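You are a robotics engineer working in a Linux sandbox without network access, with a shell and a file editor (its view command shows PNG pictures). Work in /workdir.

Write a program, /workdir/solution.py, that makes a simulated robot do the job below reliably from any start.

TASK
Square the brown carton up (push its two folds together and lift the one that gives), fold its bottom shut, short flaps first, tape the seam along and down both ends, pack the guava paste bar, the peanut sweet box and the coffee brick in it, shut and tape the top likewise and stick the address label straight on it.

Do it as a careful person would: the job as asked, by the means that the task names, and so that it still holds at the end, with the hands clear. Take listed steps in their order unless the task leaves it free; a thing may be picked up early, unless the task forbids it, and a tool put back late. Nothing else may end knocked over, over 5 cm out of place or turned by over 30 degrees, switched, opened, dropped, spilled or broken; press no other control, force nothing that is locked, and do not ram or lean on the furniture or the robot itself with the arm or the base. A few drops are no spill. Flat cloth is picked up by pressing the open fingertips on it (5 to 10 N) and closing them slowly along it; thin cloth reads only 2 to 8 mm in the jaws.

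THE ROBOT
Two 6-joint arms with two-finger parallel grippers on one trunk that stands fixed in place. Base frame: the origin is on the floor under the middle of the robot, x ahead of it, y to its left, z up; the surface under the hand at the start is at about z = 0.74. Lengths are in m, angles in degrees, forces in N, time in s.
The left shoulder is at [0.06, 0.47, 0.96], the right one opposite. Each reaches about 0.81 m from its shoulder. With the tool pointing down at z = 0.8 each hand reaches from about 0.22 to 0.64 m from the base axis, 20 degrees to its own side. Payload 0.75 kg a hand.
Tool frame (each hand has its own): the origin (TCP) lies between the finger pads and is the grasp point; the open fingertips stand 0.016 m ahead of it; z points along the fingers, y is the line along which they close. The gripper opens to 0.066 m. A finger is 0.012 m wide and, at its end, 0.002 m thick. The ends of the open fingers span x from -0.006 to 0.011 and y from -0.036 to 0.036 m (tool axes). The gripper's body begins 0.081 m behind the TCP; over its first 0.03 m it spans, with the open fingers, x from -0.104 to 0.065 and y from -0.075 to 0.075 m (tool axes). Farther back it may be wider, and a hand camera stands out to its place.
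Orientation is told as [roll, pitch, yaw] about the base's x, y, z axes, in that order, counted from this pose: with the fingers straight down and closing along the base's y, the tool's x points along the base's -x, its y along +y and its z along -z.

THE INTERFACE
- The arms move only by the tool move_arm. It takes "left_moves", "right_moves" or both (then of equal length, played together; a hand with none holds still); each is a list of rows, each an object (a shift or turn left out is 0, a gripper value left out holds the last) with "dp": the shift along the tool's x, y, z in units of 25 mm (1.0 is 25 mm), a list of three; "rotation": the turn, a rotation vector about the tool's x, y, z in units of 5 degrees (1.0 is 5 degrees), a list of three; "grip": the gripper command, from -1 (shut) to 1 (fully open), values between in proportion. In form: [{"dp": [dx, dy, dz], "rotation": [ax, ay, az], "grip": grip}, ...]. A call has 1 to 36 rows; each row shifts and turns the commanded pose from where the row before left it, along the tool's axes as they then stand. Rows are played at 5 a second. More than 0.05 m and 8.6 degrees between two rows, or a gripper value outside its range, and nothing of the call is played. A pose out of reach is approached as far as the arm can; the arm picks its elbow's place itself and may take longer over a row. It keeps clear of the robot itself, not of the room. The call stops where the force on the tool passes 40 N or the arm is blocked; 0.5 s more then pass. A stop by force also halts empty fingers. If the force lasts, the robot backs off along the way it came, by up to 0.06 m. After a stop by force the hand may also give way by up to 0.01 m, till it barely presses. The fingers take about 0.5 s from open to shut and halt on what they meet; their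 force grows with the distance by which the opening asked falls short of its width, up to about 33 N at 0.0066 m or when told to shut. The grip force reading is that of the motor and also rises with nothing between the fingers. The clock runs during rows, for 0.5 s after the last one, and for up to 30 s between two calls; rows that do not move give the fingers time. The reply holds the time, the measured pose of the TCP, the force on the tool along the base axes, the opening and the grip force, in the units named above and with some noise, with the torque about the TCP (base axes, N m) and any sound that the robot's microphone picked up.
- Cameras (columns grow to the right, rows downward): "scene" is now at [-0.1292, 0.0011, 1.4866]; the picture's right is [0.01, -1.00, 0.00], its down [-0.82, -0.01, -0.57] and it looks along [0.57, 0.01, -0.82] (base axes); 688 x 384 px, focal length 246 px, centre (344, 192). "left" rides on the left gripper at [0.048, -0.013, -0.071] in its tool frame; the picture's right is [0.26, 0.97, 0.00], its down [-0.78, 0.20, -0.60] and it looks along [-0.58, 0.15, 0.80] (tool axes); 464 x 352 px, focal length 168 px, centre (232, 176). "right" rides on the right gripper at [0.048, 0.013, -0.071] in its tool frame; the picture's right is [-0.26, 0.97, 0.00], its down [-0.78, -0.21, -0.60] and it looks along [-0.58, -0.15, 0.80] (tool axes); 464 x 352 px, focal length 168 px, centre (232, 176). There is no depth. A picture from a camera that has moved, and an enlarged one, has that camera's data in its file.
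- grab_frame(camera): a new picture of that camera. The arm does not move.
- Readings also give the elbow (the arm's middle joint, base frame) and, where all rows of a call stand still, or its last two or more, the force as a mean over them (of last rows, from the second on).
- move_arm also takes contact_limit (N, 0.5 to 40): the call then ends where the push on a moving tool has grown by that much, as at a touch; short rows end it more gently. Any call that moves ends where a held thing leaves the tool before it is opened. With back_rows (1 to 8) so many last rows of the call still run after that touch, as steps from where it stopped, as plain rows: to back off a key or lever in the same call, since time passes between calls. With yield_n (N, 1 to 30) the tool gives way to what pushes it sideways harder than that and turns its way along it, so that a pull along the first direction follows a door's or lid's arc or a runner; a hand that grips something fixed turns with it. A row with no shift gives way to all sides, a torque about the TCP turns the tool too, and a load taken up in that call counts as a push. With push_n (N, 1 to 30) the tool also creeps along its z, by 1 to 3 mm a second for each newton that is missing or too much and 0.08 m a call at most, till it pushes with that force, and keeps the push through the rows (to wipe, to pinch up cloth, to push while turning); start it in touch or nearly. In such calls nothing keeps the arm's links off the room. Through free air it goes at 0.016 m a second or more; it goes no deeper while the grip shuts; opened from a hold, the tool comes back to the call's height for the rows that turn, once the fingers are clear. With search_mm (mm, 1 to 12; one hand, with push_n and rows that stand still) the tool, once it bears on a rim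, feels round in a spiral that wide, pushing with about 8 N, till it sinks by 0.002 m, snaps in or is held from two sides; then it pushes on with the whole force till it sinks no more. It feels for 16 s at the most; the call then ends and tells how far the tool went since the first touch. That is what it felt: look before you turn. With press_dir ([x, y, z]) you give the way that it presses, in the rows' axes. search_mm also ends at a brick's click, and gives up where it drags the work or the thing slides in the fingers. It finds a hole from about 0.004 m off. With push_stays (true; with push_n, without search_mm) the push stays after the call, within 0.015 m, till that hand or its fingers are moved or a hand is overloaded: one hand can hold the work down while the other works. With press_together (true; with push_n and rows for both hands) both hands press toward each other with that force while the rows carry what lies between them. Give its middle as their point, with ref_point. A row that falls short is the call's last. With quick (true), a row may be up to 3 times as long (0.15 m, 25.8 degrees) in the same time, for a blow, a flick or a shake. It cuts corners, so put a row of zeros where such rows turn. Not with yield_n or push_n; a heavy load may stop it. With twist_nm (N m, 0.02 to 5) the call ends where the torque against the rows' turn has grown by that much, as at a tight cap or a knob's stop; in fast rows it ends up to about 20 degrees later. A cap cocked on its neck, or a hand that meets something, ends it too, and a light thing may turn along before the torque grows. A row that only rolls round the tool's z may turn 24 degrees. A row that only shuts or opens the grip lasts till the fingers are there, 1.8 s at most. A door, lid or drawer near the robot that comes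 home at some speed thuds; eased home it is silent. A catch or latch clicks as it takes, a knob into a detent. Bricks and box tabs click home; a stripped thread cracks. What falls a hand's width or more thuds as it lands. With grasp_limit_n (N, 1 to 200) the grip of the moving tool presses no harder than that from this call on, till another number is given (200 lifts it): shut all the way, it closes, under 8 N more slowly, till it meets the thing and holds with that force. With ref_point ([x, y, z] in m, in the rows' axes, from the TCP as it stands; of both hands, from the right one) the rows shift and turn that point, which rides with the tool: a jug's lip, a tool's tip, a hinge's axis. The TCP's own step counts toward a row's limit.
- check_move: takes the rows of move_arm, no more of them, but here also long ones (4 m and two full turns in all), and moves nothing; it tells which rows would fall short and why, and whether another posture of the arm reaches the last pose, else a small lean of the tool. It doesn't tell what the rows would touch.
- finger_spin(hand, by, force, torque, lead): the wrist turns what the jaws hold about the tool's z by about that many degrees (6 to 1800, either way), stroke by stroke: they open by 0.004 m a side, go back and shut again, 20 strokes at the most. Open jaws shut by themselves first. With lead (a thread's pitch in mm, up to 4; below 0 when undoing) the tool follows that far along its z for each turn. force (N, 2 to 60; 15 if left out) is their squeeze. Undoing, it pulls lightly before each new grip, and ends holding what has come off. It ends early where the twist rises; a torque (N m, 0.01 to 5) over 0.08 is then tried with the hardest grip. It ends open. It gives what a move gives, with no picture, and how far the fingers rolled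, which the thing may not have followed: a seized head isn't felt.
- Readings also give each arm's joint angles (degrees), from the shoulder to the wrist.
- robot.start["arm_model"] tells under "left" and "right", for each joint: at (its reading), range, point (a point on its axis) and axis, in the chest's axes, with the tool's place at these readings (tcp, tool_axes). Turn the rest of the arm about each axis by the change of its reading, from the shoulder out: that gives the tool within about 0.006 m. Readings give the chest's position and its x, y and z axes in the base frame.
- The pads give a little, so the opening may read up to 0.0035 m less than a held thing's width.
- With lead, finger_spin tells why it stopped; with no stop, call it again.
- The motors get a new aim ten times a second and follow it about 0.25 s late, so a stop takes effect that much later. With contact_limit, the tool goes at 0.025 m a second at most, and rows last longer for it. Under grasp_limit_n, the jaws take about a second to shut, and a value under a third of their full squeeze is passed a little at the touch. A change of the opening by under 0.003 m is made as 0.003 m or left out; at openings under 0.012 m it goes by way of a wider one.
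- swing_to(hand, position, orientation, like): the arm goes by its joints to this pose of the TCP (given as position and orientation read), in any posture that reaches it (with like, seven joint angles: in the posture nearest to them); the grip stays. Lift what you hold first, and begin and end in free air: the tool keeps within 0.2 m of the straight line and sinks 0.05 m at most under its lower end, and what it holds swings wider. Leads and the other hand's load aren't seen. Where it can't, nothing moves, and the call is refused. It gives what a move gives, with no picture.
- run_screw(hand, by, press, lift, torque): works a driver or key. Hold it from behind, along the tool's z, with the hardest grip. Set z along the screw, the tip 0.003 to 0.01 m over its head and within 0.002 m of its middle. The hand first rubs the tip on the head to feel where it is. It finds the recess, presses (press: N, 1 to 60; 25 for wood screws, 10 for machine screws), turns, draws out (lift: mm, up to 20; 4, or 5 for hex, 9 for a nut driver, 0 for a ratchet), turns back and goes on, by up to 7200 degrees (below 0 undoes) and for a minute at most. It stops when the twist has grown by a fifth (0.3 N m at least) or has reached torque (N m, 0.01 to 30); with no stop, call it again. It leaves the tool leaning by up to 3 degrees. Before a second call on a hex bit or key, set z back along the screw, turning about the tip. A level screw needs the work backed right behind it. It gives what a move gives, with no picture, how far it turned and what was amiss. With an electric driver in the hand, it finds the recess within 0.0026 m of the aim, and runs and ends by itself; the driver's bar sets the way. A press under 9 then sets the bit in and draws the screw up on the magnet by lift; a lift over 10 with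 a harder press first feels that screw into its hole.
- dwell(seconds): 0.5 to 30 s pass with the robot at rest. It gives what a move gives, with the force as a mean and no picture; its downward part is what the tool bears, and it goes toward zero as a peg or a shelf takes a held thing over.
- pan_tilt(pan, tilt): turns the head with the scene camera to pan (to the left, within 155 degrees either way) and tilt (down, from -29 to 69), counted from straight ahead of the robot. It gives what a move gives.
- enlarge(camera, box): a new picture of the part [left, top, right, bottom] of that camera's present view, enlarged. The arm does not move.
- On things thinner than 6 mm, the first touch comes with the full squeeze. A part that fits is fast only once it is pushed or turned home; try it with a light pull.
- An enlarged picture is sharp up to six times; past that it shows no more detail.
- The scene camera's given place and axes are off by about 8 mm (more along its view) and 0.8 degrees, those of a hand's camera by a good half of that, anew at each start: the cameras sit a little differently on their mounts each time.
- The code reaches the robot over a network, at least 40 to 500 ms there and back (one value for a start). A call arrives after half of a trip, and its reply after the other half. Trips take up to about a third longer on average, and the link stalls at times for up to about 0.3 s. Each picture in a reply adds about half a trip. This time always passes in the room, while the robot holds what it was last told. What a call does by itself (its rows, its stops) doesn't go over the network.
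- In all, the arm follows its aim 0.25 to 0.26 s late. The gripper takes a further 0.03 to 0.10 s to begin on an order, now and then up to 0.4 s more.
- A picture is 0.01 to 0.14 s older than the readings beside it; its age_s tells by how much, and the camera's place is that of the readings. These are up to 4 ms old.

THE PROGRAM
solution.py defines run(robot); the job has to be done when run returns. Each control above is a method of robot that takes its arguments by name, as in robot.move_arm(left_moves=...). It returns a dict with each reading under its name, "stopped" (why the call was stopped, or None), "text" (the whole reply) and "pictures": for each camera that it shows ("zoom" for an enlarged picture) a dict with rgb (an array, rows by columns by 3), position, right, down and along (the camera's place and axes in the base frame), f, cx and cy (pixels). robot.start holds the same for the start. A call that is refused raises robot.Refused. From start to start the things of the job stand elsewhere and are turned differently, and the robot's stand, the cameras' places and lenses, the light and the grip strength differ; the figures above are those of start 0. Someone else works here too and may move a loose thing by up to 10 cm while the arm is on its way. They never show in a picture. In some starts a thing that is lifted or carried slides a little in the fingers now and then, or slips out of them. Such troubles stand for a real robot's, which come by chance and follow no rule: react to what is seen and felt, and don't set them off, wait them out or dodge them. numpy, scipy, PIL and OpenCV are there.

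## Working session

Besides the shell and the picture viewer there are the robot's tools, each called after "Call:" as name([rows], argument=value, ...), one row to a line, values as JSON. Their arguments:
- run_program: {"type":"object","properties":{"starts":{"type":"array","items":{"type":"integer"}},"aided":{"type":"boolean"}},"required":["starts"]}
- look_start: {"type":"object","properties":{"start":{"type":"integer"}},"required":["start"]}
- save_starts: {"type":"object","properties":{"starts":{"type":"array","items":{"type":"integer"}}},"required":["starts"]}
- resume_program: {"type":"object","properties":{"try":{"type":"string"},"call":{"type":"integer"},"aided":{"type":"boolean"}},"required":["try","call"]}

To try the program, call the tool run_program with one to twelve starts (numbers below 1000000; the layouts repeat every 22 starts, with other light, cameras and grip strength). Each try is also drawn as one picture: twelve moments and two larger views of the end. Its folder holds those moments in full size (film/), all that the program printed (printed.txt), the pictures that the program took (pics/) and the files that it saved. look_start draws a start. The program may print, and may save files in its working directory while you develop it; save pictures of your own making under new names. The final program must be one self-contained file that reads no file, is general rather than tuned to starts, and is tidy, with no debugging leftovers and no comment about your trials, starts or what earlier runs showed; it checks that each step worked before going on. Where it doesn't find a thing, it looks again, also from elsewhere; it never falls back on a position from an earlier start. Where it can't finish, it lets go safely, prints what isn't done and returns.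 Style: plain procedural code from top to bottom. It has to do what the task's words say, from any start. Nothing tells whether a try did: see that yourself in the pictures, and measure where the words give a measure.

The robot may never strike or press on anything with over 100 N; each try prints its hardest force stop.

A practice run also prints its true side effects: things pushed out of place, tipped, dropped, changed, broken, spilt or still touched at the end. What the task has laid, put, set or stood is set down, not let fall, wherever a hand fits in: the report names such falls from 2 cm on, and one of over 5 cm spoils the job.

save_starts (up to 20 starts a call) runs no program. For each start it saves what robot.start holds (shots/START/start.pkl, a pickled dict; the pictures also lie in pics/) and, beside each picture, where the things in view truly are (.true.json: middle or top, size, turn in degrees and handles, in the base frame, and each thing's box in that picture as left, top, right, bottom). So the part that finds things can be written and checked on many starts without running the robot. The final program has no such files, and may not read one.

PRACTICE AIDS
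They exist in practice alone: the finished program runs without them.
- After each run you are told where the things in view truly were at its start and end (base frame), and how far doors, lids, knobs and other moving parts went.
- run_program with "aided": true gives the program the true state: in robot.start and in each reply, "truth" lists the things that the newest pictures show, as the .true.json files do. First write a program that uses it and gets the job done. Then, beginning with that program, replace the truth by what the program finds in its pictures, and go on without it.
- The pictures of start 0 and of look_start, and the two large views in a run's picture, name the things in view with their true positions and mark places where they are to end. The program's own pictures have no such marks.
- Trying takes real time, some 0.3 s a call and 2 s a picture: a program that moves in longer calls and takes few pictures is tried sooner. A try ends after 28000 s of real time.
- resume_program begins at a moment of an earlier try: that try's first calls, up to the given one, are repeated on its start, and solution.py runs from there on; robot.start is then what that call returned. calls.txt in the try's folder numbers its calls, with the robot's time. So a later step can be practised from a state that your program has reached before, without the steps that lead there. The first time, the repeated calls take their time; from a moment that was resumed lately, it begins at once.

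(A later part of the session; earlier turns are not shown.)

```bash
cd /workdir/dev && cat core.py
```

```text
import re
import numpy as np
import cv2
from scipy.optimize import least_squares, minimize
from scipy.spatial.transform import Rotation as Rot

X, Y, Z = np.eye(3)
DOWN = np.diag([-1.0, 1.0, -1.0])
HANDS = ('left', 'right')
SIDE = {'left': 1, 'right': -1}
SHOULDER = {'left': np.array([0.06, 0.47, 0.96]), 'right': np.array([0.06, -0.47, 0.96])}
TABLE = 0.74
TIP = 0.0155
STIFFNESS = np.array([78.0, 750.0, 700.0, 33.0, 110.0, 8.0])
SENSE = {'left': np.array([-1, 1, 1, -1, 1, -1]), 'right': np.ones(6)}
PARK = (-10, -15, 100, 0, 80, 0)
S = {}


class Trouble(Exception):
    """A step could not be done."""


# ---------------------------------------------------------------- geometry

def V(*a):
    return np.array(a, float)


def unit(v):
    return np.asarray(v, float) / np.linalg.norm(v)


def rot(axis, deg):
    return cv2.Rodrigues(unit(axis) * np.radians(deg))[0]


def turned(v):
    return cv2.Rodrigues(np.radians(v))[0]


def rotvec(R):
    return Rot.from_matrix(R).as_rotvec(degrees=True)


def wrap(a, period=360.0):
    return (a + period / 2) % period - period / 2


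def heading(v):
    return np.degrees(np.arctan2(v[1], v[0]))


def along(deg):
    return V(np.cos(np.radians(deg)), np.sin(np.radians(deg)), 0)


def frame(z, y):
    """Tool axes with the fingers along z, closing as nearly as may be along y."""
    z = unit(z)
    y = unit(y - z * (z @ y))
    return np.stack([np.cross(y, z), y, z], 1)


def aim(azimuth, tilt, roll=0.0):
    """Tool axes with the fingers tilted from straight down toward the azimuth."""
    return rot(Z, azimuth) @ rot(Y, -tilt) @ DOWN @ rot(Z, roll)


def tip(p, R):
    """The pose that puts the middle of the fingertips at p."""
    return p - TIP * R[:, 2], R


def between(a, b, t):
    return a[0] + (b[0] - a[0]) * t, a[1] @ turned(rotvec(a[1].T @ b[1]) * t)


def forward(h, q):
    """Pose of the TCP at the joint angles q."""
    R, p = rot(Z, q[0]) @ rot(Y, q[1]), SHOULDER[h]
    p = p + R @ V(0.06, 0, 0.3)
    R = R @ rot(Y, q[2])
    p = p + 0.3 * R[:, 2]
    R = R @ rot(Z, q[3]) @ rot(Y, q[4]) @ rot(Z, q[5])
    return p + 0.2 * R[:, 2], R


def joints(h, pose, near=np.zeros(6)):
    """Joint angles for a pose, with the wrist in the posture nearest to `near`."""
    p, R = pose
    w = p - 0.2 * R[:, 2] - SHOULDER[h]
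    d = np.clip(np.linalg.norm(w), 0.05, 0.6055)
    lift = np.degrees(np.arctan2(np.hypot(w[0], w[1]), w[2]))
    upper = lift - np.degrees(np.arccos((0.0036 + d * d) / (0.61188 * d)))
    lower = lift + np.degrees(np.arccos((d * d - 0.0036) / (0.6 * d)))
    M = (rot(Z, heading(w)) @ rot(Y, lower)).T @ R
    bend, a = np.degrees(np.arccos(np.clip(M[2, 2], -1, 1))), heading(M[:, 2])
    if abs(wrap(a - near[3])) > 90:
        a, bend = a + 180, -bend
    a = near[3] + wrap(a - near[3])
    roll = heading(((rot(Z, a) @ rot(Y, bend)).T @ M)[:, 0])
    return V(heading(w), upper - 11.31, lower - upper + 11.31, a, bend, near[5] + wrap(roll - near[5]))


def margin(h, pose, near=np.zeros(6)):
    """Degrees that the tightest joint has to spare at a pose."""
    q = joints(h, pose, near)
    return min(103 + SIDE[h] * q[0], 68 - q[1], q[2] - 24, 165 - q[2], 172 - abs(q[3]), 123 - q[4], q[4] + 100, 172 - abs(q[5]))


# ---------------------------------------------------------------- arms

def take(reply):
    if 'left_position' in reply:
        S['r'] = reply
    note(reply)
    return reply


def told(h):
    """The hand's pose as the motors tell it."""
    r = S['r']
    return V(*r[h + '_position']), Rot.from_euler('xyz', r[h + '_orientation'], degrees=True).as_matrix() @ DOWN


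def read_joints(h):
    return joints(h, told(h), np.delete(S['r'][h + '_joint angles'], 2) * SENSE[h]) + S['offset'][h]


def now(h):
    return forward(h, read_joints(h))


def force(h):
    return V(*S['r'][h + '_force'])


def width(h):
    return S['r'][h + '_gripper_width']


def torques(h, q, push, point=TIP * Z):
    """Joint torques with which a point that rides with the tool pushes with the given force."""
    R, p, axes, points = np.eye(3), SHOULDER[h], [], []
    for axis, angle, link in zip((Z, Y, Y, Z, Y, Z), q, (0 * Z, V(0.06, 0, 0.3), 0.3 * Z, 0 * Z, 0.2 * Z, point)):
        axes.append(R @ axis)
        points.append(p)
        R = R @ rot(axis, angle)
        p = p + R @ link
    return np.cross(axes, p - np.array(points)) @ push


def give(h, d):
    """How far the fingertips yield along d for each newton."""
    return np.sum(torques(h, S['q'][h], d) ** 2 / STIFFNESS)


def lead(h, q):
    """What the command has to lie beyond the joint angles q, for sag, friction and the push asked."""
    upper, hand = 0.306 * np.sin(np.radians(q[1] + 11.3)), 0.7 * torques(h, q, -Z)
    hand[1] = 0.15 * forward(h, q)[1][:, 2] @ along(q[0])
    drag = V(0.15, 0.52 + 1.6 * max(upper, 0), 0.52, 0.22, 0.27, 0.25)
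    sag = V(0, -0.45 - 3.3 * upper - 1.9 * hand[1], -0.4, -1.6 * hand[3], -0.15 * np.cos(np.radians(q[3])) - 1.6 * hand[4], 0)
    effort = torques(h, q, S['push'][h], S['point'][h]) + torques(h, q, *S['load'][h])
    return drag * S['slip'][h] + sag + S['bias'][h] + np.degrees(effort / STIFFNESS) - S['offset'][h]


def bear(h, weight=0.0, middle=0 * Z, point=TIP * Z):
    """Note what the hand carries, and with which point of that it will push; both in the tool's axes."""
    S['load'][h], S['point'][h] = (weight * Z, middle), point


def adopt(h):
    """Take the place where the hand is for the place where it should be."""
    S['goal'][h], S['q'][h] = now(h), read_joints(h)


def settle(h, push):
    """Start afresh from the readings, knowing only with what force the hand pushes."""
    adopt(h)
    S['push'][h] = push
    S['cmd'][h] = forward(h, S['q'][h] + lead(h, S['q'][h]))[0], S['cmd'][h][1]


def begin(robot):
    S.update(robot=robot, goal={}, q={}, cmd={}, slip={}, bias={}, push={}, point={}, load={}, whole={}, drifted=set(HANDS))
    S.update(offset={h: np.zeros(6) for h in HANDS}, mount={c: np.zeros(6) for c in HANDS + ('scene',)})
    take(robot.start)
    for h in HANDS:
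        S['slip'][h], S['bias'][h], S['push'][h] = np.zeros(6), np.zeros(6), np.zeros(3)
        bear(h)
        adopt(h)
        S['cmd'][h] = forward(h, S['q'][h] + lead(h, S['q'][h]))


def commands(paths, push):
    """For each row, the pose to send to each hand, so that it passes its path with the push asked."""
    count = len(next(iter(paths.values())))
    steps = {h: (f - S['push'][h]) / count for h, f in push.items()}
    sent = [{h: S['cmd'][h] for h in paths}]
    for k in range(count):
        row, last = {}, sent[-1]
        for h, path in paths.items():
            q = joints(h, path[k], S['q'][h])
            check_reach(h, path[k], q)
            S['push'][h] = S['push'][h] + steps.get(h, 0)
            S['slip'][h] = np.clip(S['slip'][h] + (q - S['q'][h]) / 0.2, -1, 1)
            S['q'][h], S['goal'][h], row[h] = q, path[k], forward(h, q + lead(h, q))
        n = 1 + int(max(max(np.linalg.norm(row[h][0] - last[h][0]) / 0.048,
                            np.linalg.norm(rotvec(last[h][1].T @ row[h][1])) / 8.4) for h in paths))
        sent += [{h: between(last[h], row[h], (i + 1) / n) for h in paths} for i in range(n)]
    return sent


def play(paths, grips, push=None, **options):
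    """Play poses at five a second, easing over to the push asked. Returns why it was cut short, or None."""
    everything = commands(paths, push or {})
    for first in range(0, len(everything) - 1, 36):
        sent, rows = everything[first:first + 37], {}
        for h in paths:
            rows[h + '_moves'] = [{'dp': (a[h][1].T @ (b[h][0] - a[h][0]) / 0.025).tolist(),
                                   'rotation': (rotvec(a[h][1].T @ b[h][1]) / 5).tolist(),
                                   **({'grip': float(grips[h])} if h in grips else {})} for a, b in zip(sent, sent[1:])]
        reply = take(S['robot'].move_arm(**rows, **options))
        S['cmd'].update(sent[-1])
        why = reply['stopped'] or next((key for key in reply if 'out of reach' in key), None)
        if why or 'push_n' in options:
            S['drifted'] |= set(paths)
        if why:
            said(why)
            row = re.search(r'row (\d+)', why)
            for h in paths:
                adopt(h)
                S['push'][h] = np.zeros(3)
                if not reply['stopped']:
                    S['cmd'][h] = forward(h, S['q'][h] + lead(h, S['q'][h]))
                elif row and "row's line" in why:
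                    k = min(int(row.group(1)), len(sent) - 1)
                    (a, _), (b, R) = sent[k - 1][h], sent[k][h]
                    S['cmd'][h] = a + (b - a) * ((told(h)[0] - a) @ (b - a)) / ((b - a) @ (b - a) + 1e-9), R
                else:
                    S['cmd'][h] = told(h)
            return why
    return None


def move(left=None, right=None, speed=0.18, turn=35, grips=None, hold=0, **options):
    """Move one or both hands in straight lines through a pose or a list of poses."""
    ways = {h: w if isinstance(w, list) else [w] for h, w in zip(HANDS, (left, right)) if w is not None}
    paths, last = {h: [] for h in ways}, dict(S['goal'])
    for k in range(max(len(w) for w in ways.values())):
        goal = {h: w[min(k, len(w) - 1)] for h, w in ways.items()}
        n = max(max(np.linalg.norm(goal[h][0] - last[h][0]) / speed,
                    np.linalg.norm(rotvec(last[h][1].T @ goal[h][1])) / turn) for h in ways)
        n = max(1, int(np.ceil(5 * n - 1e-6)))
        for h in ways:
            paths[h] += [between(last[h], goal[h], (i + 1) / n) for i in range(n)]
        last.update(goal)
    return play({h: paths[h] + [last[h]] * hold for h in ways}, grips or {}, **options)


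def glide(goal, **options):
    """Move the arms evenly to these joint angles."""
    rows = 1 + int(max(np.abs((q - S['q'][h]) / (6, 6, 7, 9, 9, 12)).max() for h, q in goal.items()))
    return play({h: [forward(h, S['q'][h] + (q - S['q'][h]) * (k + 1) / rows) for k in range(rows)] for h, q in goal.items()}, {}, **options)


def swing(h, pose, near=np.zeros(6), detour=True):
    """Go to a pose by the joints, into the wrist posture nearest to `near`."""
    q = joints(h, pose, near)
    S['slip'][h], S['bias'][h], S['push'][h] = np.clip((q - S['q'][h]) / 0.2, -1, 1), np.zeros(6), np.zeros(3)
    p, R = forward(h, q + lead(h, q))
    try:
        reply = take(S['robot'].swing_to(hand=h, position=p.tolist(), like=np.insert(q * SENSE[h], 2, 0).tolist(),
                                         orientation=Rot.from_matrix(R @ DOWN).as_euler('xyz', degrees=True).tolist()))
    except S['robot'].Refused:
        if not detour:
            raise Trouble('the %s arm finds no way' % h)
        said('swing refused')
        half = (q + S['q'][h]) / 2 + V(0, -8, -5, 0, 0, 0)
        swing(h, forward(h, half), half, False)
        return swing(h, pose, q, False)
    S['goal'][h], S['q'][h], S['cmd'][h] = pose, q, (p, R)
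    S['drifted'].discard(h)
    if reply['stopped']:
        raise Trouble('the %s arm met something' % h)


def park(*hands):
    """Take the hands up and aside, out of the scene camera's way."""
    for h in hands:
        swing(h, forward(h, PARK * SENSE[h]))


def go(h, way, grip=None, push=None, **options):
    return move(**{h: way}, grips=None if grip is None else {h: grip}, push=None if push is None else {h: push}, **options)


def shift(h, d, **options):
    return go(h, (S['goal'][h][0] + d, S['goal'][h][1]), **options)


def grip(h, value, **options):
    return play({h: [S['goal'][h]]}, {h: value}, **options)


def touch(h, d, limit=9):
    """Move on along d until something is felt. Returns whether it was."""
    return shift(h, d, speed=0.02, contact_limit=limit) is not None


def learn(*hands):
    """In free air: learn by how much the joints miss their aim, and allow for it from now on."""
    for h in hands:
        p, R = now(h)
        if h in S['drifted']:
            S['drifted'].discard(h)
            S['cmd'][h], p = (S['cmd'][h][0] - lag(h), S['cmd'][h][1]), S['goal'][h][0]
        miss = S['q'][h] - joints(h, (p, R), S['q'][h])
        if abs(S['q'][h][4]) < 15:
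            miss[5], miss[3] = miss[5] + miss[3], 0
        S['bias'][h] = np.clip(S['bias'][h] + miss, -5, 5)


def arrive(*hands, within=0.003):
    """In free air: make good what the hands still miss of their aim."""
    for _ in range(3):
        if max(np.linalg.norm(lag(h)) for h in hands) < within:
            return
        learn(*hands)
        move(**{h: S['goal'][h] for h in hands}, hold=1)


def lag(h):
    """From where the hand is to where it should be."""
    return S['goal'][h][0] - now(h)[0]
```

```bash
cd /workdir/dev && cat cam.py see.py cal.py things.py
```

```text
# ---------------------------------------------------------------- cameras

def posed(P, offset, mount):
    """The picture with its camera's true place and axes, given the joints' offsets and the cameras' seats on their mounts."""
    camera, q, eye, C = P['told']
    eye, C = eye + C @ mount[camera][:3], C @ turned(mount[camera][3:])
    if camera in HANDS:
        (p, R), (true_p, true_R) = forward(camera, q), forward(camera, q + offset[camera])
        eye, C = true_p + true_R @ R.T @ (eye - p), true_R @ R.T @ C
    return {**P, 'eye': eye, 'C': C}


def view(P, camera):
    q = read_joints(camera) - S['offset'][camera] if camera in HANDS else None
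    return posed({'rgb': np.ascontiguousarray(P['rgb']), 'f': P['f'], 'middle': V(P['cx'], P['cy']) - 0.5,
                  'told': (camera, q, V(*P['position']), np.stack([P['right'], P['down'], P['along']], 1))}, S['offset'], S['mount'])


def project(P, points):
    d = (points - P['eye']) @ P['C']
    return P['middle'] + P['f'] * d[..., :2] / np.maximum(d[..., 2:], 0.01)


def rays(P, pixels):
    return np.insert((pixels - P['middle']) / P['f'], 2, 1, axis=-1) @ P['C'].T


def land(P, pixels, point, normal=Z):
    """Where the rays through some pixels meet a plane."""
    d = rays(P, pixels)
    return P['eye'] + d * ((point - P['eye']) @ normal / (d @ normal))[..., None]


def picture(camera):
    P = view(take(S['robot'].grab_frame(camera=camera))['pictures'][camera], camera)
    S['whole'][camera] = P, now(camera) if camera in HANDS else None
    return P


def close_up(point, span, camera='scene'):
    """An enlarged picture of what lies round a point, about `span` metres wide."""
    P, pose = S['whole'][camera]
    if camera in HANDS:
        p, R = now(camera)
        point = pose[0] + pose[1] @ R.T @ (point - p)
    size = V(*P['rgb'].shape[1::-1])
    half = size / 2 * min(1, P['f'] * span / np.linalg.norm(point - P['eye']) / size[0])
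    c = np.clip(project(P, point), half, size - half)
    return view(take(S['robot'].enlarge(camera=camera, box=[*map(float, c - half), *map(float, c + half)]))['pictures']['zoom'], camera)


# ---------------------------------------------------------------- finding things

def colours(P):
    """For each colour of interest, a map that is 1 where it shows, -1 where it does not, and 0 where it may be hidden."""
    hue, sat, val = cv2.split(cv2.cvtColor(cv2.GaussianBlur(P['rgb'].astype('f') / 255, (0, 0), 0.8), cv2.COLOR_RGB2HSV))
    warm = (hue > 17) & (hue < 50)
    shows = {'brown': warm & (sat > 0.3) & (sat <= 0.7), 'orange': warm & (sat > 0.7), 'white': (sat < 0.12) & (val > 0.55),
             'red': ((hue < 10) | (hue > 335)) & (sat > 0.45), 'green': (hue > 60) & (hue < 175) & (sat > 0.3)}
    hidden = (val < 0.09) | (val < 0.45) & (sat * val < 0.05)
    result = {name: np.where(cv2.morphologyEx(mask.astype(np.uint8), cv2.MORPH_CLOSE, np.ones((7, 7))), 1.0, -1.0) for name, mask in shows.items()}
    result['brown'][shows['orange'] | shows['red'] | shows['green']] = 0
    return {name: (values * ~hidden).astype('f') for name, values in result.items()}


def block(low, high):
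    return V(*[(x, y, z) for x in (low[0], high[0]) for y in (low[1], high[1]) for z in (low[2], high[2])])


def drum(x, y, radius, *heights):
    return V(*[V(x, y, z) + radius * along(a) for z in heights for a in range(0, 360, 12)])


def placed(parts, p, R):
    return [(colour, p + points @ R.T) for colour, points in parts]


def paint(P, parts):
    """Where each colour of a thing should show. Its parts are convex, and later ones cover earlier ones."""
    canvas, names = np.zeros(P['rgb'].shape[:2], np.uint8), sorted({colour for colour, _ in parts})
    for colour, points in parts:
        outline = cv2.convexHull(np.clip(16 * project(P, points), -1e5, 1e5).astype(np.int32))
        cv2.fillConvexPoly(canvas, outline, 1 + names.index(colour), shift=4)
    return {colour: cv2.inRange(canvas, 1 + k, 1 + k) for k, colour in enumerate(names)}


def maps(P):
    if 'maps' not in P:
        P['maps'] = colours(P)
    return P['maps']


def support(P, parts):
    """Pixels that bear a thing out, less those that speak against it."""
    return sum(cv2.mean(maps(P)[colour], mask)[0] * cv2.countNonZero(mask) for colour, mask in paint(P, parts).items())


def shares(pictures, parts):
    """How much of a thing is in sight, and how much of that has the thing's colour."""
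    values = np.concatenate([maps(P)[colour][mask > 0] for P in pictures for colour, mask in paint(P, parts).items()])
    return np.count_nonzero(values) / (len(values) + 1), np.sum(values > 0) / (np.count_nonzero(values) + 1)


def fit(pictures, shape, guess, steps, trust=0.0):
    """The figures with which a shape covers its colours best; `trust` holds them to the guess."""
    def misfit(x):
        return trust * x @ x - sum(support(P, shape(*(guess + x * steps))) for P in pictures)
    x = np.zeros(len(steps))
    for size in (1, -0.4, 0.15):
        simplex = x + size * np.eye(len(x) + 1, len(x), -1)
        x = minimize(misfit, x, method='Nelder-Mead', options={'initial_simplex': simplex, 'xatol': 0.01, 'fatol': 5}).x
    return guess + x * steps


def search(P, shape, yaws, side=0):
    """The best place and turn for a thing in a picture, trying each patch of its colour on that side of the table."""
    colour, points = shape(0, 0, 0)[-1]
    middle = points.mean(0)
    _, _, stats, patches = cv2.connectedComponentsWithStats((maps(P)[colour] > 0).astype(np.uint8))
    spots = [p for p in land(P, patches[1:][stats[1:, 4] > 40], middle) if 0.2 < p[0] < 0.85 and abs(p[1]) < 0.65 and side * p[1] >= 0]
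    guesses = [V(*(p - rot(Z, yaw) @ middle)[:2], yaw) for p in spots for yaw in yaws]
    if not guesses:
        return None
    return fit([P], shape, max(guesses, key=lambda g: support(P, shape(*g))), V(0.015, 0.015, 10))


# ---------------------------------------------------------------- calibration on the leaflet

LEAFLET, FACING = V(0.76, 0, 0.87), V(0.87, 0, -0.5)
VIEWS = [(-5, -5, 135, 100, 50, -20), (-5, 5, 130, 90, 70, -130), (45, 20, 55, -25, 85, -135), (55, -10, 125, -70, 50, -100),
         (55, -10, 125, -80, 35, -30), (52, 20, 110, -90, 50, 115), (35, 15, 50, 20, 75, 135)]


def grey(P):
    return cv2.cvtColor(P['rgb'], cv2.COLOR_RGB2GRAY)


def warp(image, H, size):
    return cv2.warpPerspective(image, H, size, flags=cv2.INTER_CUBIC | cv2.WARP_INVERSE_MAP)


def detail(image):
    image = np.log(image.astype('f') + 20)
    return np.clip(128 + 220 * (cv2.GaussianBlur(image, (0, 0), 1.3) - cv2.GaussianBlur(image, (0, 0), 6)), 0, 255).astype(np.uint8)


def same_print(A, B):
    """Pixels of two pictures that show the same points of the leaflet, or None."""
    a, b, size = grey(A), grey(B), A['rgb'].shape[1::-1]
    square = V((0, 0), (1, 0), (0, 1), (1, 1)) * 200 + 100
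    H = cv2.findHomography(square + 150, project(B, land(A, square, LEAFLET, FACING)))[0]
    sift = cv2.SIFT_create()
    ka, da = sift.detectAndCompute(cv2.GaussianBlur(a, (0, 0), 1), None)
    kb, db = sift.detectAndCompute(warp(b, H, (size[0] + 300, size[1] + 300)), None)
    if min(len(ka), len(kb)) < 20:
        return None
    good = [m for m, other in cv2.BFMatcher().knnMatch(da, db, k=2) if m.distance < 0.8 * other.distance]
    pa, pb = V(*[ka[m.queryIdx].pt for m in good]), V(*[kb[m.trainIdx].pt for m in good])
    corners = cv2.goodFeaturesToTrack(detail(a), 250, 0.05, 10, blockSize=9)
    clear = cv2.erode((cv2.medianBlur(b, 11) > 35).astype(np.uint8), np.ones((5, 5)), borderValue=0)
    for tolerance in (3, 1, 1):
        G, fits = cv2.findHomography(pa, pb, cv2.RANSAC, tolerance) if len(pa) > 20 else (None, None)
        if G is None or fits.sum() < 20:
            return None
        found = pa[fits[:, 0] > 0], cv2.perspectiveTransform(pb[fits[:, 0] > 0][None], H)[0]
        H = H @ G
        free = cv2.erode(warp(clear, H, size), np.ones((25, 25)))[tuple(corners[:, 0, ::-1].astype(int).T)] > 0
        moved, tracked, error = cv2.calcOpticalFlowPyrLK(detail(a), detail(warp(b, H, size)), corners, None, maxLevel=1)
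        keep = free & (tracked[:, 0] > 0) & (error[:, 0] < 22)
        pa, pb = corners[keep, 0], moved[keep, 0]
    return found


def adjust(sightings):
    """Find the joint offsets and camera seats with which all pictures agree. Returns the miss in pixels.

    A sighting is two pictures, the same points' pixels in both, and the points' height (None: on the leaflet)."""
    spread = np.r_[[0.008, 0.008, 0.015, 0.8, 0.8, 0.8], [0.2, 30, 30], [2, 0.5, 0.5, 4, 3, 3, 0.004, 0.004, 0.006, 0.5, 0.5, 0.5] * 2]
    def unpack(x):
        scene, sheet, *arms = np.split(x * spread, (6, 9, 15, 21, 27))
        return sheet, dict(zip(HANDS, arms[::2])), dict(zip(HANDS, arms[1::2]), scene=scene)
    def misses(x):
        sheet, *errors = unpack(x)
        out = []
        for A, B, a, b, height in sightings:
            plane = (height * Z, Z) if height else (LEAFLET + sheet[0] * X, turned(V(0, *sheet[1:])) @ FACING)
            miss = project(posed(B, *errors), land(posed(A, *errors), a, *plane)) - b
            out.append(miss.ravel() * (1.5 if height else 4 / np.sqrt(len(a))))
        return np.concatenate(out)
    x = np.zeros(len(spread))
    for loss in ('linear', 'soft_l1'):
        x = least_squares(lambda x: np.r_[misses(x), x], x, loss=loss, max_nfev=30).x
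    _, S['offset'], S['mount'] = unpack(x)
    return np.median(np.abs(misses(x)))


def leaflet_sightings():
    reference, sightings = close_up(LEAFLET, 0.76), []
    for q in VIEWS + [PARK]:
        if glide({h: q * SENSE[h] for h in HANDS}):
            raise Trouble('an arm met something')
        take(S['robot'].dwell(seconds=0.5))
        for P in [close_up(LEAFLET, 0.7, h) for h in HANDS if q != PARK]:
            pair = same_print(reference, P)
            if pair:
                sightings.append((reference, P, *pair, None))
    return sightings


def overhead(h, x, y):
    """A picture of the table from the hand's camera, high above that place."""
    swing(h, (V(x, y, 1.05), aim(0, 0)))
    take(S['robot'].dwell(seconds=0.5))
    return picture(h)


def calibrate():
    """Learn where the hands and cameras truly are: from the leaflet, and from the things on the table."""
    take(S['robot'].pan_tilt(pan=0, tilt=45))
    park(*HANDS)
    for camera in S['mount']:
        picture(camera)
    sightings = leaflet_sightings()
    if len(sightings) < 6 or adjust(sightings) > 0.5:
        raise Trouble('the cameras do not agree about the leaflet')
    D={'s':sightings,'scene':[close_up(V(*p),span) for p,span in (((0.5,0,0.76),1.5),((0.5,0.35,0.76),0.8),((0.43,0.03,0.76),0.8),((0.5,-0.38,0.78),0.7))],'hand':[]}
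    for h in HANDS:
        for x,y in ((0.36,0.12),(0.36,0.35),(0.48,0.45),(0.3,0.55)): D['hand'].append(overhead(h,x,SIDE[h]*y))
        park(h)
    import pickle; D['T']=T; pickle.dump(D,open('cal.pkl','wb'))


# ---------------------------------------------------------------- the things' shapes

GOODS = {'guava paste bar': ('red', V(0.11, 0.055, 0.038), 3.0), 'peanut sweet box': ('orange', V(0.125, 0.056, 0.038), 1.6),
         'coffee brick': ('green', V(0.13, 0.057, 0.042), 2.0)}
GUN = [('orange', drum(0.0355, 0.011, 0.052, 0.025)), ('red', drum(0.0355, 0.011, 0.036, 0.026)),
       ('red', block((-0.153, -0.0268, -0.014), (-0.025, -0.0078, 0.014)))]
LABEL = [('white', block((-0.057, -0.038, 0), (0.057, 0.038, 0)))]
INVERTED, UPRIGHT = 0.187, 0.1025


def flat_on(parts, z):
    """A shape for fit(): the parts, lying level at the height z."""
    return lambda x, y, yaw: placed(parts, V(x, y, z), rot(Z, yaw))


def tube(x, y, yaw, angle=2):
    """The carton lying on its front wall, whose middle is at x, y, with the side walls raised by the angle."""
    up = 0.17 * rot(X, -angle) @ -Y
    ring = [V(0, e, z) + k * up for e in (-0.1225, 0.1225) for k in (0, 1) for z in (0.001, 0.007)]
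    return placed([('brown', V(*[p + u * X for p in ring for u in (-0.135, 0.135)]))], V(x, y, TABLE), rot(Z, yaw))


def carton(rim, short, long):
    """The parts of the standing carton, with its upper flaps bent in by these angles."""
    parts = [block((-0.0885, -0.1235, 0), (0.0885, 0.1235, rim))]
    for s in (1, -1):
        parts.append(block((-0.082, -0.002, 0), (0.082, 0.002, 0.085)) @ rot(X, s * short).T + V(0, s * 0.1215, rim - 0.003))
        parts.append(block((-0.002, -0.118, 0), (0.002, 0.118, 0.085)) @ rot(Y, -s * long).T + V(s * 0.0865, 0, rim))
    return [('brown', points) for points in parts]


def ware(name):
    colour, size, _ = GOODS[name]
    return flat_on([(colour, block(-size / 2, size / 2))], TABLE + size[2] / 2)
```

```bash
cd /workdir/dev && cat dbg.py sq.py turn.py flap.py
```

```text
import json
np.set_printoptions(precision=4, suppress=True, linewidth=200)
T = {}
HEARD=[]
def heard():
    h=','.join(HEARD); HEARD.clear(); return h and 'HEARD '+h
def note(r):
    if r.get('heard'): HEARD.append(r['heard'])
    for t in r.get('truth', []): T[t['name'].replace('brown carton ', '')] = dict(t, at=S['r']['clock'])
DRY=False
def expect(f):
    if not f(): raise SystemExit('expect')
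def said(why):
    if 'reach' in why: print([(k,v) for k,v in S['r'].items() if 'reach' in k]); raise SystemExit('reach')
    S['stops'] = S.get('stops', 0) + ('40 N' in why or 'reach' in why or 'blocked' in why or 'passed its' in why)
    if S['stops'] > 3: raise SystemExit('too many stops')
    if 'touch' not in why and 'grown' not in why and 'changed' not in why: print('  stop:', re.sub(r'stopped in |the force on the tool |; the commanded.*| by as much as was asked|\(the readings.*?\)', '', why))
def check_reach(h, pose, q):
    if margin(h, pose, q) < -3 and S.get('warned') != S['r']['clock']: print('  !reach', h, pose[0], q.round()); S['warned'] = S['r']['clock']
def tell(*a): print('  ',*a)
def snap(name, p=(0.42, 0.0, 0.85), span=0.8, cam='scene'):
    if DRY: return
    if cam not in S['whole']: picture(cam)
    P = picture(cam) if (span is None or cam!='scene' and span==0.8) else close_up(V(*p), span, cam)
    keep(name, P); return P
def preset(k):
    """calibration of start 4 or 5, for resumed experiments"""
    o,m=CAL[k]
    for h in HANDS: S['offset'][h]=V(*o[h]); adopt(h)
    for c in m: S['mount'][c]=V(*m[c])
    picture('scene')
CAL={4: ({'left': [0.9154, -0.2947, 0.1355, -1.8893, 1.3519, -1.3371], 'right': [-1.4699, -0.3031, -0.0953, 4.6031, 1.4582, 2.4503]}, {'left': [-0.0002, 0.0022, 0.0013, 0.2342, 0.349, -0.196], 'right': [0.0002, 0.0013, -0.0007, 0.2928, 0.0021, -0.0226], 'scene': [-0.0048, 0.0002, 0.019, 0.4811, -0.6196, -0.0441]}), 5: ({'left': [1.4463, -0.2844, 0.251, -2.6118, 0.3499, 1.3432], 'right': [-1.1647, 0.1252, -0.3412, 4.1278, -0.6461, -2.4669]}, {'left': [-0.0045, -0.0026, -0.007, 0.1322, -0.0987, 0.0588], 'right': [0.0012, -0.0038, -0.0025, 0.2167, -0.1618, -0.024], 'scene': [0.0064, -0.0045, -0.0021, 0.257, -0.6133, -0.7371]})}
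def plain(v):
    if isinstance(v, dict): return {k: plain(x) for k, x in v.items()}
    if isinstance(v, (list, tuple)): return [plain(x) for x in v]
    return v.tolist() if isinstance(v, (np.ndarray, np.generic)) else v
def keep(name, P, **extra):
    S['n'] = S.get('n', 0) + 1
    cv2.imwrite('s%02d_%s.png' % (S['n'], name), P['rgb'][..., ::-1])
    json.dump(plain({k: v for k, v in P.items() if k not in ('rgb','maps')} | {'truth': T, 'extra': extra, 'cal': [S['offset'],S['mount']], 'r': {k: v for k, v in S['r'].items() if k.startswith(('left', 'right', 'clock'))}}), open('s%02d_%s.json' % (S['n'], name), 'w'))
def sh(tag, *hs, a=False):
    t = ' '.join('|%s %s lag %s F%s' % (h[0], ' '.join('%.0f' % (1000*x) for x in now(h)[0]), ','.join('%.0f' % (1000*x) for x in lag(h)), ','.join('%.0f' % x for x in force(h))) + (' w%.1f' % (1000*width(h)) if 0.001 < width(h) < 0.064 else '') for h in hs)
    print('%s %.0fs %s %s %s' % (tag, S['r']['clock'], t, angles() if a else '', heard()))
def angles():
    if not T: return ''
    return ' '.join('%s=%.0f' % (''.join(w[0] for w in k.split()), t['now']) for k, t in sorted(T.items(), key=lambda kv: kv[0].split()[::-1]) if 'now' in t and t['at'] == S['r']['clock'] and abs(t['now']) > 2.5 and abs(t['now']-90) > 1.1 and k not in ('back wall','right wall')) + ''.join(' %s%s %s' % (k[:2], [round(1000*x) for x in T[k].get('top', T[k].get('centre'))], T[k].get('yaw','')) for k in ([k for k in ('inside','brown carton','back wall') if k in T and T[k]['at'] == S['r']['clock']][:1]))
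def lowest(h):
    p, R = now(h); w = width(h) / 2 + 0.002
    return min((p + R @ V(x, y, TIP))[2] for x in (-0.006, 0.006) for y in (-w, w))
LOG = []
def rec(tag=''):
    LOG.append(plain({'tag': tag, **{h: {'qc': joints(h, S['cmd'][h], S['q'][h]), 'qg': S['q'][h], 'qm': joints(h, now(h), S['q'][h]), 'w': S['r'][h + '_force'] + S['r'][h + '_moment']} for h in HANDS}}))
    json.dump(LOG, open('log.json', 'w'))
def carton_truth():
    u = along(T['inside']['yaw'] + 90)
    return V(*T['inside']['top'][:2], 0.74) + 0.045 * u, u, np.cross(Z, u)
def run(robot):
    import traceback
    begin(robot)
    try: main(robot)
    except BaseException as e:
        print('ABORT', repr(e), [ (f.name,f.lineno) for f in traceback.extract_tb(e.__traceback__)][1:])
def box_truth(default):
    if DRY: return default
    picture('scene'); t=T['brown carton'] if T['brown carton']['at']==S['r']['clock'] else None
    ts=[T[k] for k in ('left wall','right wall','back wall') if k in T and T[k]['at']==S['r']['clock']]
    if t is None:
        a=[T[k] for k in ('left wall','right wall')]; m=(V(*a[0]['centre'])+V(*a[1]['centre']))/2; return V(m[0],m[1],TABLE), wrap(heading(V(*a[0]['centre'])-m)-90,180)
    yaw=wrap(t['yaw']+90-45,180)+45; c=V(*t['centre']); n=along(yaw)*np.sign((V(*ts[0]['centre'])-c)@along(yaw))
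    return V(*(c+0.0867*n)[:2],TABLE), yaw
def gun_truth():
    if DRY: return (V(0.495,-0.309,0.769),rot(Z,-5))
    for cam in ('scene','right','left'):
        picture(cam); t=T.get('red tape gun')
        if t and t['at']==S['r']['clock']: break
    else: print('  gun unseen')
    c=V(*t['centre'])
    if t['tilt']<2: return c, rot(Z,t['yaw'])
    from scipy.optimize import least_squares
    G0=now('right')[1]@S['gun'][1]
    def res(v):
        G=Rot.from_rotvec(v).as_matrix()@G0
        return np.r_[(G@V(-0.0954,-0.0173,0)-(V(*t['handles'][0])-c))/0.001,(np.degrees(np.arccos(G[2,2]))-t['tilt'])/0.5,wrap(heading(G[:,0])-t['yaw'])*np.hypot(*G[:2,0])/0.5]
    return c, Rot.from_rotvec(least_squares(res,np.zeros(3)).x).as_matrix()@G0
def gun_fix():
    if DRY: return
    c,G=gun_truth(); p,R=now('right'); old=S['gun']
    S['gun']=(R.T@(c+G@ROLLER-p),R.T@G); bear('right',4.5,S['load']['right'][1],S['gun'][0]); print('  gunfix',(1000*(S['gun'][0]-old[0])).round(),rotvec(old[1].T@S['gun'][1]).round())
def gs(tag,m,yaw):
    if DRY: return
    c,G=gun_truth(); B=np.stack([along(yaw+90),along(yaw),Z],1); p,R=now('right'); g=S['goal']['right']
    f=lambda v:','.join('%.0f'%x for x in v)
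    r=c+G@ROLLER; k=p+R@S['gun'][0]; w=g[0]+g[1]@S['gun'][0]
    print('%s %.0fs at %s lag %s unseen %s psi%.0f axis %s slip %s F %s w%.1f %s'%(tag,S['r']['clock'],f(1000*(r-m)@B),f(1000*(w-k)@B),f(1000*(r-k)@B),np.degrees(np.arctan2(-G[:,0]@B[:,0],-G[2,0])),f(np.degrees(V(G[:,2]@B[:,0],G[2,2]))),f(rotvec(S['gun'][1].T@R.T@G)),f(force('right')@B),1000*width('right'),heard()))
    LOG.append(plain(dict(tag=tag,c=c,G=G,p=p,R=R,goal=g,cmd=S['cmd']['right'],q=read_joints('right'),qg=S['q']['right'],gun=S['gun'],push=S['push']['right'],slip=S['slip']['right'],bias=S['bias']['right'],F=force('right'),M=S['r']['right_moment']))); json.dump(LOG,open('log.json','w'))
def item(tag):
    if DRY: return
    picture('left'); m,y=box_truth(None); g=T[S['item']]; sh(tag,'left',a=False); print('     box',(1000*m[:2]).round(),y,'item',((V(*g['centre'])-m)@rot(Z,y)*1000).round(),round(wrap(g['yaw']-y,180)),'tilt',g['tilt'],angles().split(' br')[0].split(' in')[0])

# ---------------------------------------------------------------- squaring

def stop_pose(c, yaw, tilt, out=0.0, up=0.0):
    """The left hand's shut fingers against the left fold of the lying carton."""
    u = along(yaw)
    return tip(c + (0.124 + out) * along(yaw + 90) + (0.002 + up) * Z, frame(rot(u, -tilt) @ -Z, u))


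def hook_pose(c, yaw, angle, out=0.0, up=0.0):
    """The right hand's open jaws at the right fold, when that is raised by the angle."""
    u, v = along(yaw), along(yaw + 90)
    roll, tilt, lean, under = (np.interp(angle, (0, 14, 55, 90), k) for k in (
        (-75, -75, 0, 0), (20, 20, 28, 28), (-5, -5, 10, 15), (0.012, 0.012, 0.028, 0.031)))
    R = rot(Z, yaw + roll) @ rot(X, tilt) @ DOWN @ rot(Y, -lean)
    fold = c - 0.12 * v + 0.0035 * Z + 0.17 * rot(u, -angle) @ -v
    inward = np.interp(angle, (14, 55, 65, 90, 125), (-0.005, 0.014, 0.01, -0.0035, -0.024))
    return tip(fold + (0.0035 - under + up) * Z + (inward - out) * v + 0.034 * R[:, 1], R)


def square(c, yaw):
    def squeeze(f, left, right):
        return {'left': -f * along(yaw + 90) - left * Z, 'right': f * along(yaw + 90) - right * Z}
    move(left=[stop_pose(c, yaw, 15, 0.014, z) for z in (0.1, 0.04)], right=[hook_pose(c, yaw, 2, 0.012, z) for z in (0.1, 0.04)],
         grips={'left': -1, 'right': 1})
    move(stop_pose(c, yaw, 15, 0.014, 0.02), hook_pose(c, yaw, 2, 0.012, 0.02), speed=0.04)
    learn(*HANDS)
    move(stop_pose(c, yaw, 15, 0.014, 0.004), hook_pose(c, yaw, 2, 0.012, 0.004), speed=0.04, push_n=4, hold=5)
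    move(stop_pose(c, yaw, 27, 0, 0.004), hook_pose(c, yaw, 2, 0, 0.004), speed=0.02, push_n=4, push=squeeze(4, 0, 0), hold=2)
    move(stop_pose(c, yaw, 27, 0, 0.004), hook_pose(c, yaw, 2, 0, 0.004), push=squeeze(18, 2, 0), hold=4)
    start, goal = (c, yaw), V(0.42, 0.0, TABLE)
    for angle, f, t in ((7, 18, 0), (14, 18, 0), (24, 14, 0), (36, 11, 0.1), (50, 10, 0.3), (62, 9, 0.7), (72, 8, 1)):
        c, yaw = start[0] + t * (goal - start[0]), start[1] * (1 - t)
        move(stop_pose(c, yaw, 27 + 25 * t, 0.002 * t, 0.004 + 0.008 * t), hook_pose(c, yaw, angle, 0, 0.004), speed=0.07, push=squeeze(f, 2 - 2 * t, 0))
        angle>70 and sh('arc%d'%angle,*HANDS,a=True)
        if angle==14 and T['left wall']['now']<6: raise SystemExit
    move(stop_pose(c, yaw, 55, 0.002, 0.015), hook_pose(c, yaw, 90), speed=0.06, push=squeeze(5, 0, 2))
    R = S['goal']['right'][1]
    go('right', S['goal']['right'], push_n=13, press_dir=list(R.T @ -Z), hold=7); sh('press',*HANDS,a=True)
    go('left', [stop_pose(c, yaw, 50, 0.02, 0.07), stop_pose(c, yaw, 40, 0.15, 0.15)], push=0 * Z)
    if T['left wall']['now']<70: raise SystemExit
    p, R = now('right')
    settle('right', -13 * Z)
    finger = p + R @ V(0, 0.034, TIP)
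    def leaning(angle, tilt):
        R = rot(X, tilt) @ DOWN @ rot(Y, -20)
        return tip(finger + 0.17 * (rot(X, -angle) @ -Y - Z) - 0.034 * R[:, 1], R)
    go('right', [leaning(95, 18), leaning(104, 8)], push_n=12, speed=0.04); sh('104','right',a=True)
    settle('right', -11 * Z)
    go('right', [leaning(a, 8) for a in (111, 118, 125, 132)], speed=0.05, push=-3 * Z, hold=30); sh('125','right',a=True)
    go('right', [leaning(a, 8) for a in (115, 105, 95)], speed=0.05, push=0 * Z); sh('back','right',a=True)
    shift('right', V(0, -0.02, 0.06), push=0 * Z); sh('free','right',a=True)
    if not 65<T['left wall']['now']<105: raise SystemExit



# ---------------------------------------------------------------- turning the carton over

def clamp_pose(side, point, axis, reach, roll):
    """A level hand with its fingertips on the wall that lies `reach` from the point."""
    z, x = -side * axis, -rot(axis, roll) @ Z
    return tip(point + side * reach * axis, np.stack([x, np.cross(z, x), z], 1))


def together(way, axis, squeeze, **options):
    return move(**{h: [w[h] for w in way] for h in HANDS}, push_n=squeeze, press_together=True,
                push={h: -side * squeeze * axis for h, side in zip(HANDS, (1, -1))}, **options)


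def stand(c):
    def hands(middle, pitch, reach=0.1235):
        point = middle + rot(Y, pitch) @ V(0, 0, 0.04)
        return {h: clamp_pose(side, point, Y, reach, pitch - 45) for h, side in zip(HANDS, (1, -1))}
    m = c + 0.0885 * Z
    for h, side in zip(HANDS, (1, -1)):
        swing(h, hands(m + 0.17 * Z, 0, 0.2)[h], V(0, 0, 0, side * 80, 0, 0))
    sh('swung',*HANDS); print(read_joints('left'),read_joints('right'))
    move(**hands(m + 0.03 * Z, 0, 0.16), grips={'left': 0.8, 'right': 0.8})
    move(**hands(m, 0, 0.145), speed=0.05, hold=1); sh('pre',*HANDS); learn(*HANDS)
    move(**hands(m, 0, 0.128), speed=0.04, hold=1); sh('pre',*HANDS,a=True)
    together([hands(m, 0)], Y, 10, speed=0.005, hold=8); sh('clamp',*HANDS,a=True)
    def lifted(pitch, gap):
        a = np.radians(pitch)
        return hands(V(c[0] + (0.42 - c[0]) * pitch / 90, 0, TABLE + 0.136 * np.sin(a) + 0.0885 * np.cos(a) + gap), pitch)
    together([lifted(0, 0.025)], Y, 10, speed=0.04); sh('up',*HANDS,a=True)
    if T['left wall']['centre'][2]<0.84: raise SystemExit
    together([lifted(p, 0.025) for p in (15, 30, 45)], Y, 10, speed=0.06, turn=25); sh('45',*HANDS,a=True); snap('45')
    together([lifted(p, 0.025) for p in (60, 75, 90)], Y, 10, speed=0.06, turn=25); sh('90',*HANDS,a=True); snap('90')
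    together([lifted(90, -0.002)], Y, 10, speed=0.03, hold=2); sh('low',*HANDS,a=True)
    for h, side in zip(HANDS, (1, -1)):
        settle(h, -10 * side * Y)
    move(**{h: (now(h)[0] + side * 0.015 * Y, now(h)[1]) for h, side in zip(HANDS, (1, -1))}, push={h: 0 * Z for h in HANDS}, speed=0.02); sh('open',*HANDS,a=True)
    move(**hands(V(0.42, 0, 1.0), 90, 0.2)); sh('free',a=True); snap('stood')

# ---------------------------------------------------------------- flaps

def poke(p, azimuth, tilt, roll=0.0):
    return tip(p, aim(azimuth, tilt, roll))


def back(pose, d):
    return pose[0] - d * pose[1][:, 2], pose[1]


def press(h, newtons, hold=8, way=-Z):
    """Lean on what is under the fingertips, and go on leaning."""
    go(h, S['goal'][h], push_n=newtons, press_dir=list(S['goal'][h][1].T @ way), push_stays=True, hold=hold)
    settle(h, newtons * way)


def fold_short(m, yaw, rim):
    """Fold both short flaps in at once, so far that they stay down. m is the middle of the carton on the table."""
    left = along(yaw + 90)
    def hands(angle, lift=0.0):
        a = np.radians(angle)
        e, z = 0.122 - 0.048 * np.sin(a) + 0.005 * np.cos(a), rim - 0.003 + 0.048 * np.cos(a) + 0.005 * np.sin(a) + lift
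        return {h: poke(m + side * e * left + z * Z, yaw - side * 90, np.interp(angle, (0, 90, 135), (55, 38, 29))) for h, side in zip(HANDS, (1, -1))}
    def way(*angles):
        return {h: [hands(a)[h] for a in angles] for h in HANDS}
    move(**hands(-40, 0.03), grips=dict.fromkeys(HANDS, -1))
    move(**hands(-18), speed=0.05)
    learn(*HANDS)
    move(**way(0, 15, 30, 45), speed=0.06, push={'left': -3 * left - 2 * Z, 'right': 3 * left - 2 * Z})
    move(**way(60, 75, 90, 105), speed=0.06, push=dict.fromkeys(HANDS, -5 * Z))
    move(**way(120, 138), speed=0.05, push={'left': 4 * left - 5 * Z, 'right': -4 * left - 5 * Z}, hold=30); sh('short',*HANDS,a=True)
    move(**way(120, 100, 80), speed=0.08, push=dict.fromkeys(HANDS, 0 * Z))


def carry(start, end, height):
    """Slide and turn the standing carton, with open jaws round two opposite corners."""
    def hands(t, out=0.004):
        m, yaw = (a + (b - a) * t for a, b in zip(start, end))
        poses = {}
        for h, side, azimuth, tilt in (('left', 1, 243 + 0.8 * yaw, 56), ('right', -1, 63 + 0.7 * yaw, 50)):
            n, e = side * along(yaw), side * along(yaw + 90)
            y = along(azimuth + 90)
            p = m + (0.0885 + out) * n + (0.1235 + out) * e - 0.033 * (abs(y @ n) * n + abs(y @ e) * e)
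            poses[h] = poke(p + height * Z, azimuth, tilt)
        return poses
    move(**{h: [back(p, d) for d in (0.09, 0.02)] for h, p in hands(0, 0.01).items()}, grips={'left': 1, 'right': 1})
    move(**hands(0, 0.01), speed=0.05); learn(*HANDS)
    move(**{h: [hands(t)[h] for t in np.linspace(0, 1, 7)] for h in HANDS}, speed=0.06, hold=1); sh('carried',*HANDS,a=True); arrive(*HANDS); sh('arrived',*HANDS,a=True); snap('carried')
    move(**{h: back(p, 0.09) for h, p in hands(1, 0.01).items()})


def fold_long(m, yaw, rim):
    """Fold both long flaps in at once, pushing as hard as it takes."""
    def normal(h, angle):
        return rot(along(yaw + 90), -SIDE[h] * angle) @ (-SIDE[h] * along(yaw))
    def hands(angle, out=0.0):
        poses = {}
        for h, azimuth in (('left', -100), ('right', 88)):
            r = np.interp(angle, (45, 90), (0.073, 0.062)) * (rot(along(yaw + 90), -SIDE[h] * angle) @ Z)
            poses[h] = poke(m + SIDE[h] * 0.087 * along(yaw) + rim * Z + r - (0.005 + out) * normal(h, angle), azimuth, 55)
        return poses
    move(**hands(0, 0.04), grips=dict.fromkeys(HANDS, -1))
    move(**hands(0, 0.015), speed=0.05)
    learn(*HANDS)
    f = 4
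    for angle in (12, 22, 30, 38, 48, 60, 75, 90):
        for _ in range(4):
            move(**hands(angle), speed=0.03, hold=1, push={h: f * normal(h, angle) for h in HANDS}); sh('fold%d f%.0f'%(angle,f),*HANDS,a=True)
            short = sum(lag(h) @ normal(h, angle) for h in HANDS)
            f = np.clip(f + np.clip(short / sum(give(h, normal(h, angle)) for h in HANDS), -3, 4), 3, 20)
            if short < 0.012:
                break
        else:
            raise Trouble('the long flaps are stuck')
    snap('long',m+rim*Z,4)
    take(S['robot'].dwell(seconds=6))
    move(**{h: [hands(a)[h] for a in (75, 60, 45, 30)] for h in HANDS}, speed=0.06, push=dict.fromkeys(HANDS, 0 * Z)); sh('back',*HANDS,a=True); snap('back',m+rim*Z,4)


def start_long(m, yaw, rim):
    """Pinch the near long flap at both ends, with the inner fingers holding the short flaps down, and bend it over them."""
    def hands(lean, inset=0.083, up=0.0):
        turn = rot(along(yaw + 90), lean)
        return {h: tip(m - 0.0867 * along(yaw) + SIDE[h] * inset * along(yaw + 90) + rim * Z + up * turn @ Z,
                       turn @ aim(yaw - SIDE[h] * 90, 45)) for h in HANDS}
    move(**{h: back(S['goal'][h], 0.11) for h in HANDS})
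    move(**hands(0, 0.15, 0.06), grips=dict.fromkeys(HANDS, 0.3))
    move(**hands(0, 0.092, 0.025), speed=0.06); learn(*HANDS)
    move(**hands(0, 0.085, 0.016), grips=dict.fromkeys(HANDS, -0.65), speed=0.03, hold=2); sh('fork',*HANDS,a=True)
    move(**hands(0, 0.083, -0.001), speed=0.03, push=dict.fromkeys(HANDS, -4 * Z)); sh('down',*HANDS,a=True)
    move(**hands(0, 0.083, -0.001), grips=dict.fromkeys(HANDS, -1), hold=3); sh('pinch',*HANDS,a=True)
    for a in (20,40,60):
        move(**hands(a), turn=20, push=dict.fromkeys(HANDS, -4 * Z * (a<50))); sh('lean%d'%a,*HANDS,a=True)
    snap('leant')
    take(S['robot'].dwell(seconds=5))
    move(**hands(27, 0.083, 0.003), turn=25); sh('back',*HANDS,a=True)
    move(**hands(27, 0.086, 0.008), grips=dict.fromkeys(HANDS, -0.2), speed=0.02, hold=3); sh('open',*HANDS,a=True)
    move(**hands(27, 0.11, 0.03), speed=0.05); sh('half',*HANDS,a=True)
    move(**hands(27, 0.17, 0.06), speed=0.1); sh('off',*HANDS,a=True); snap('off')
```

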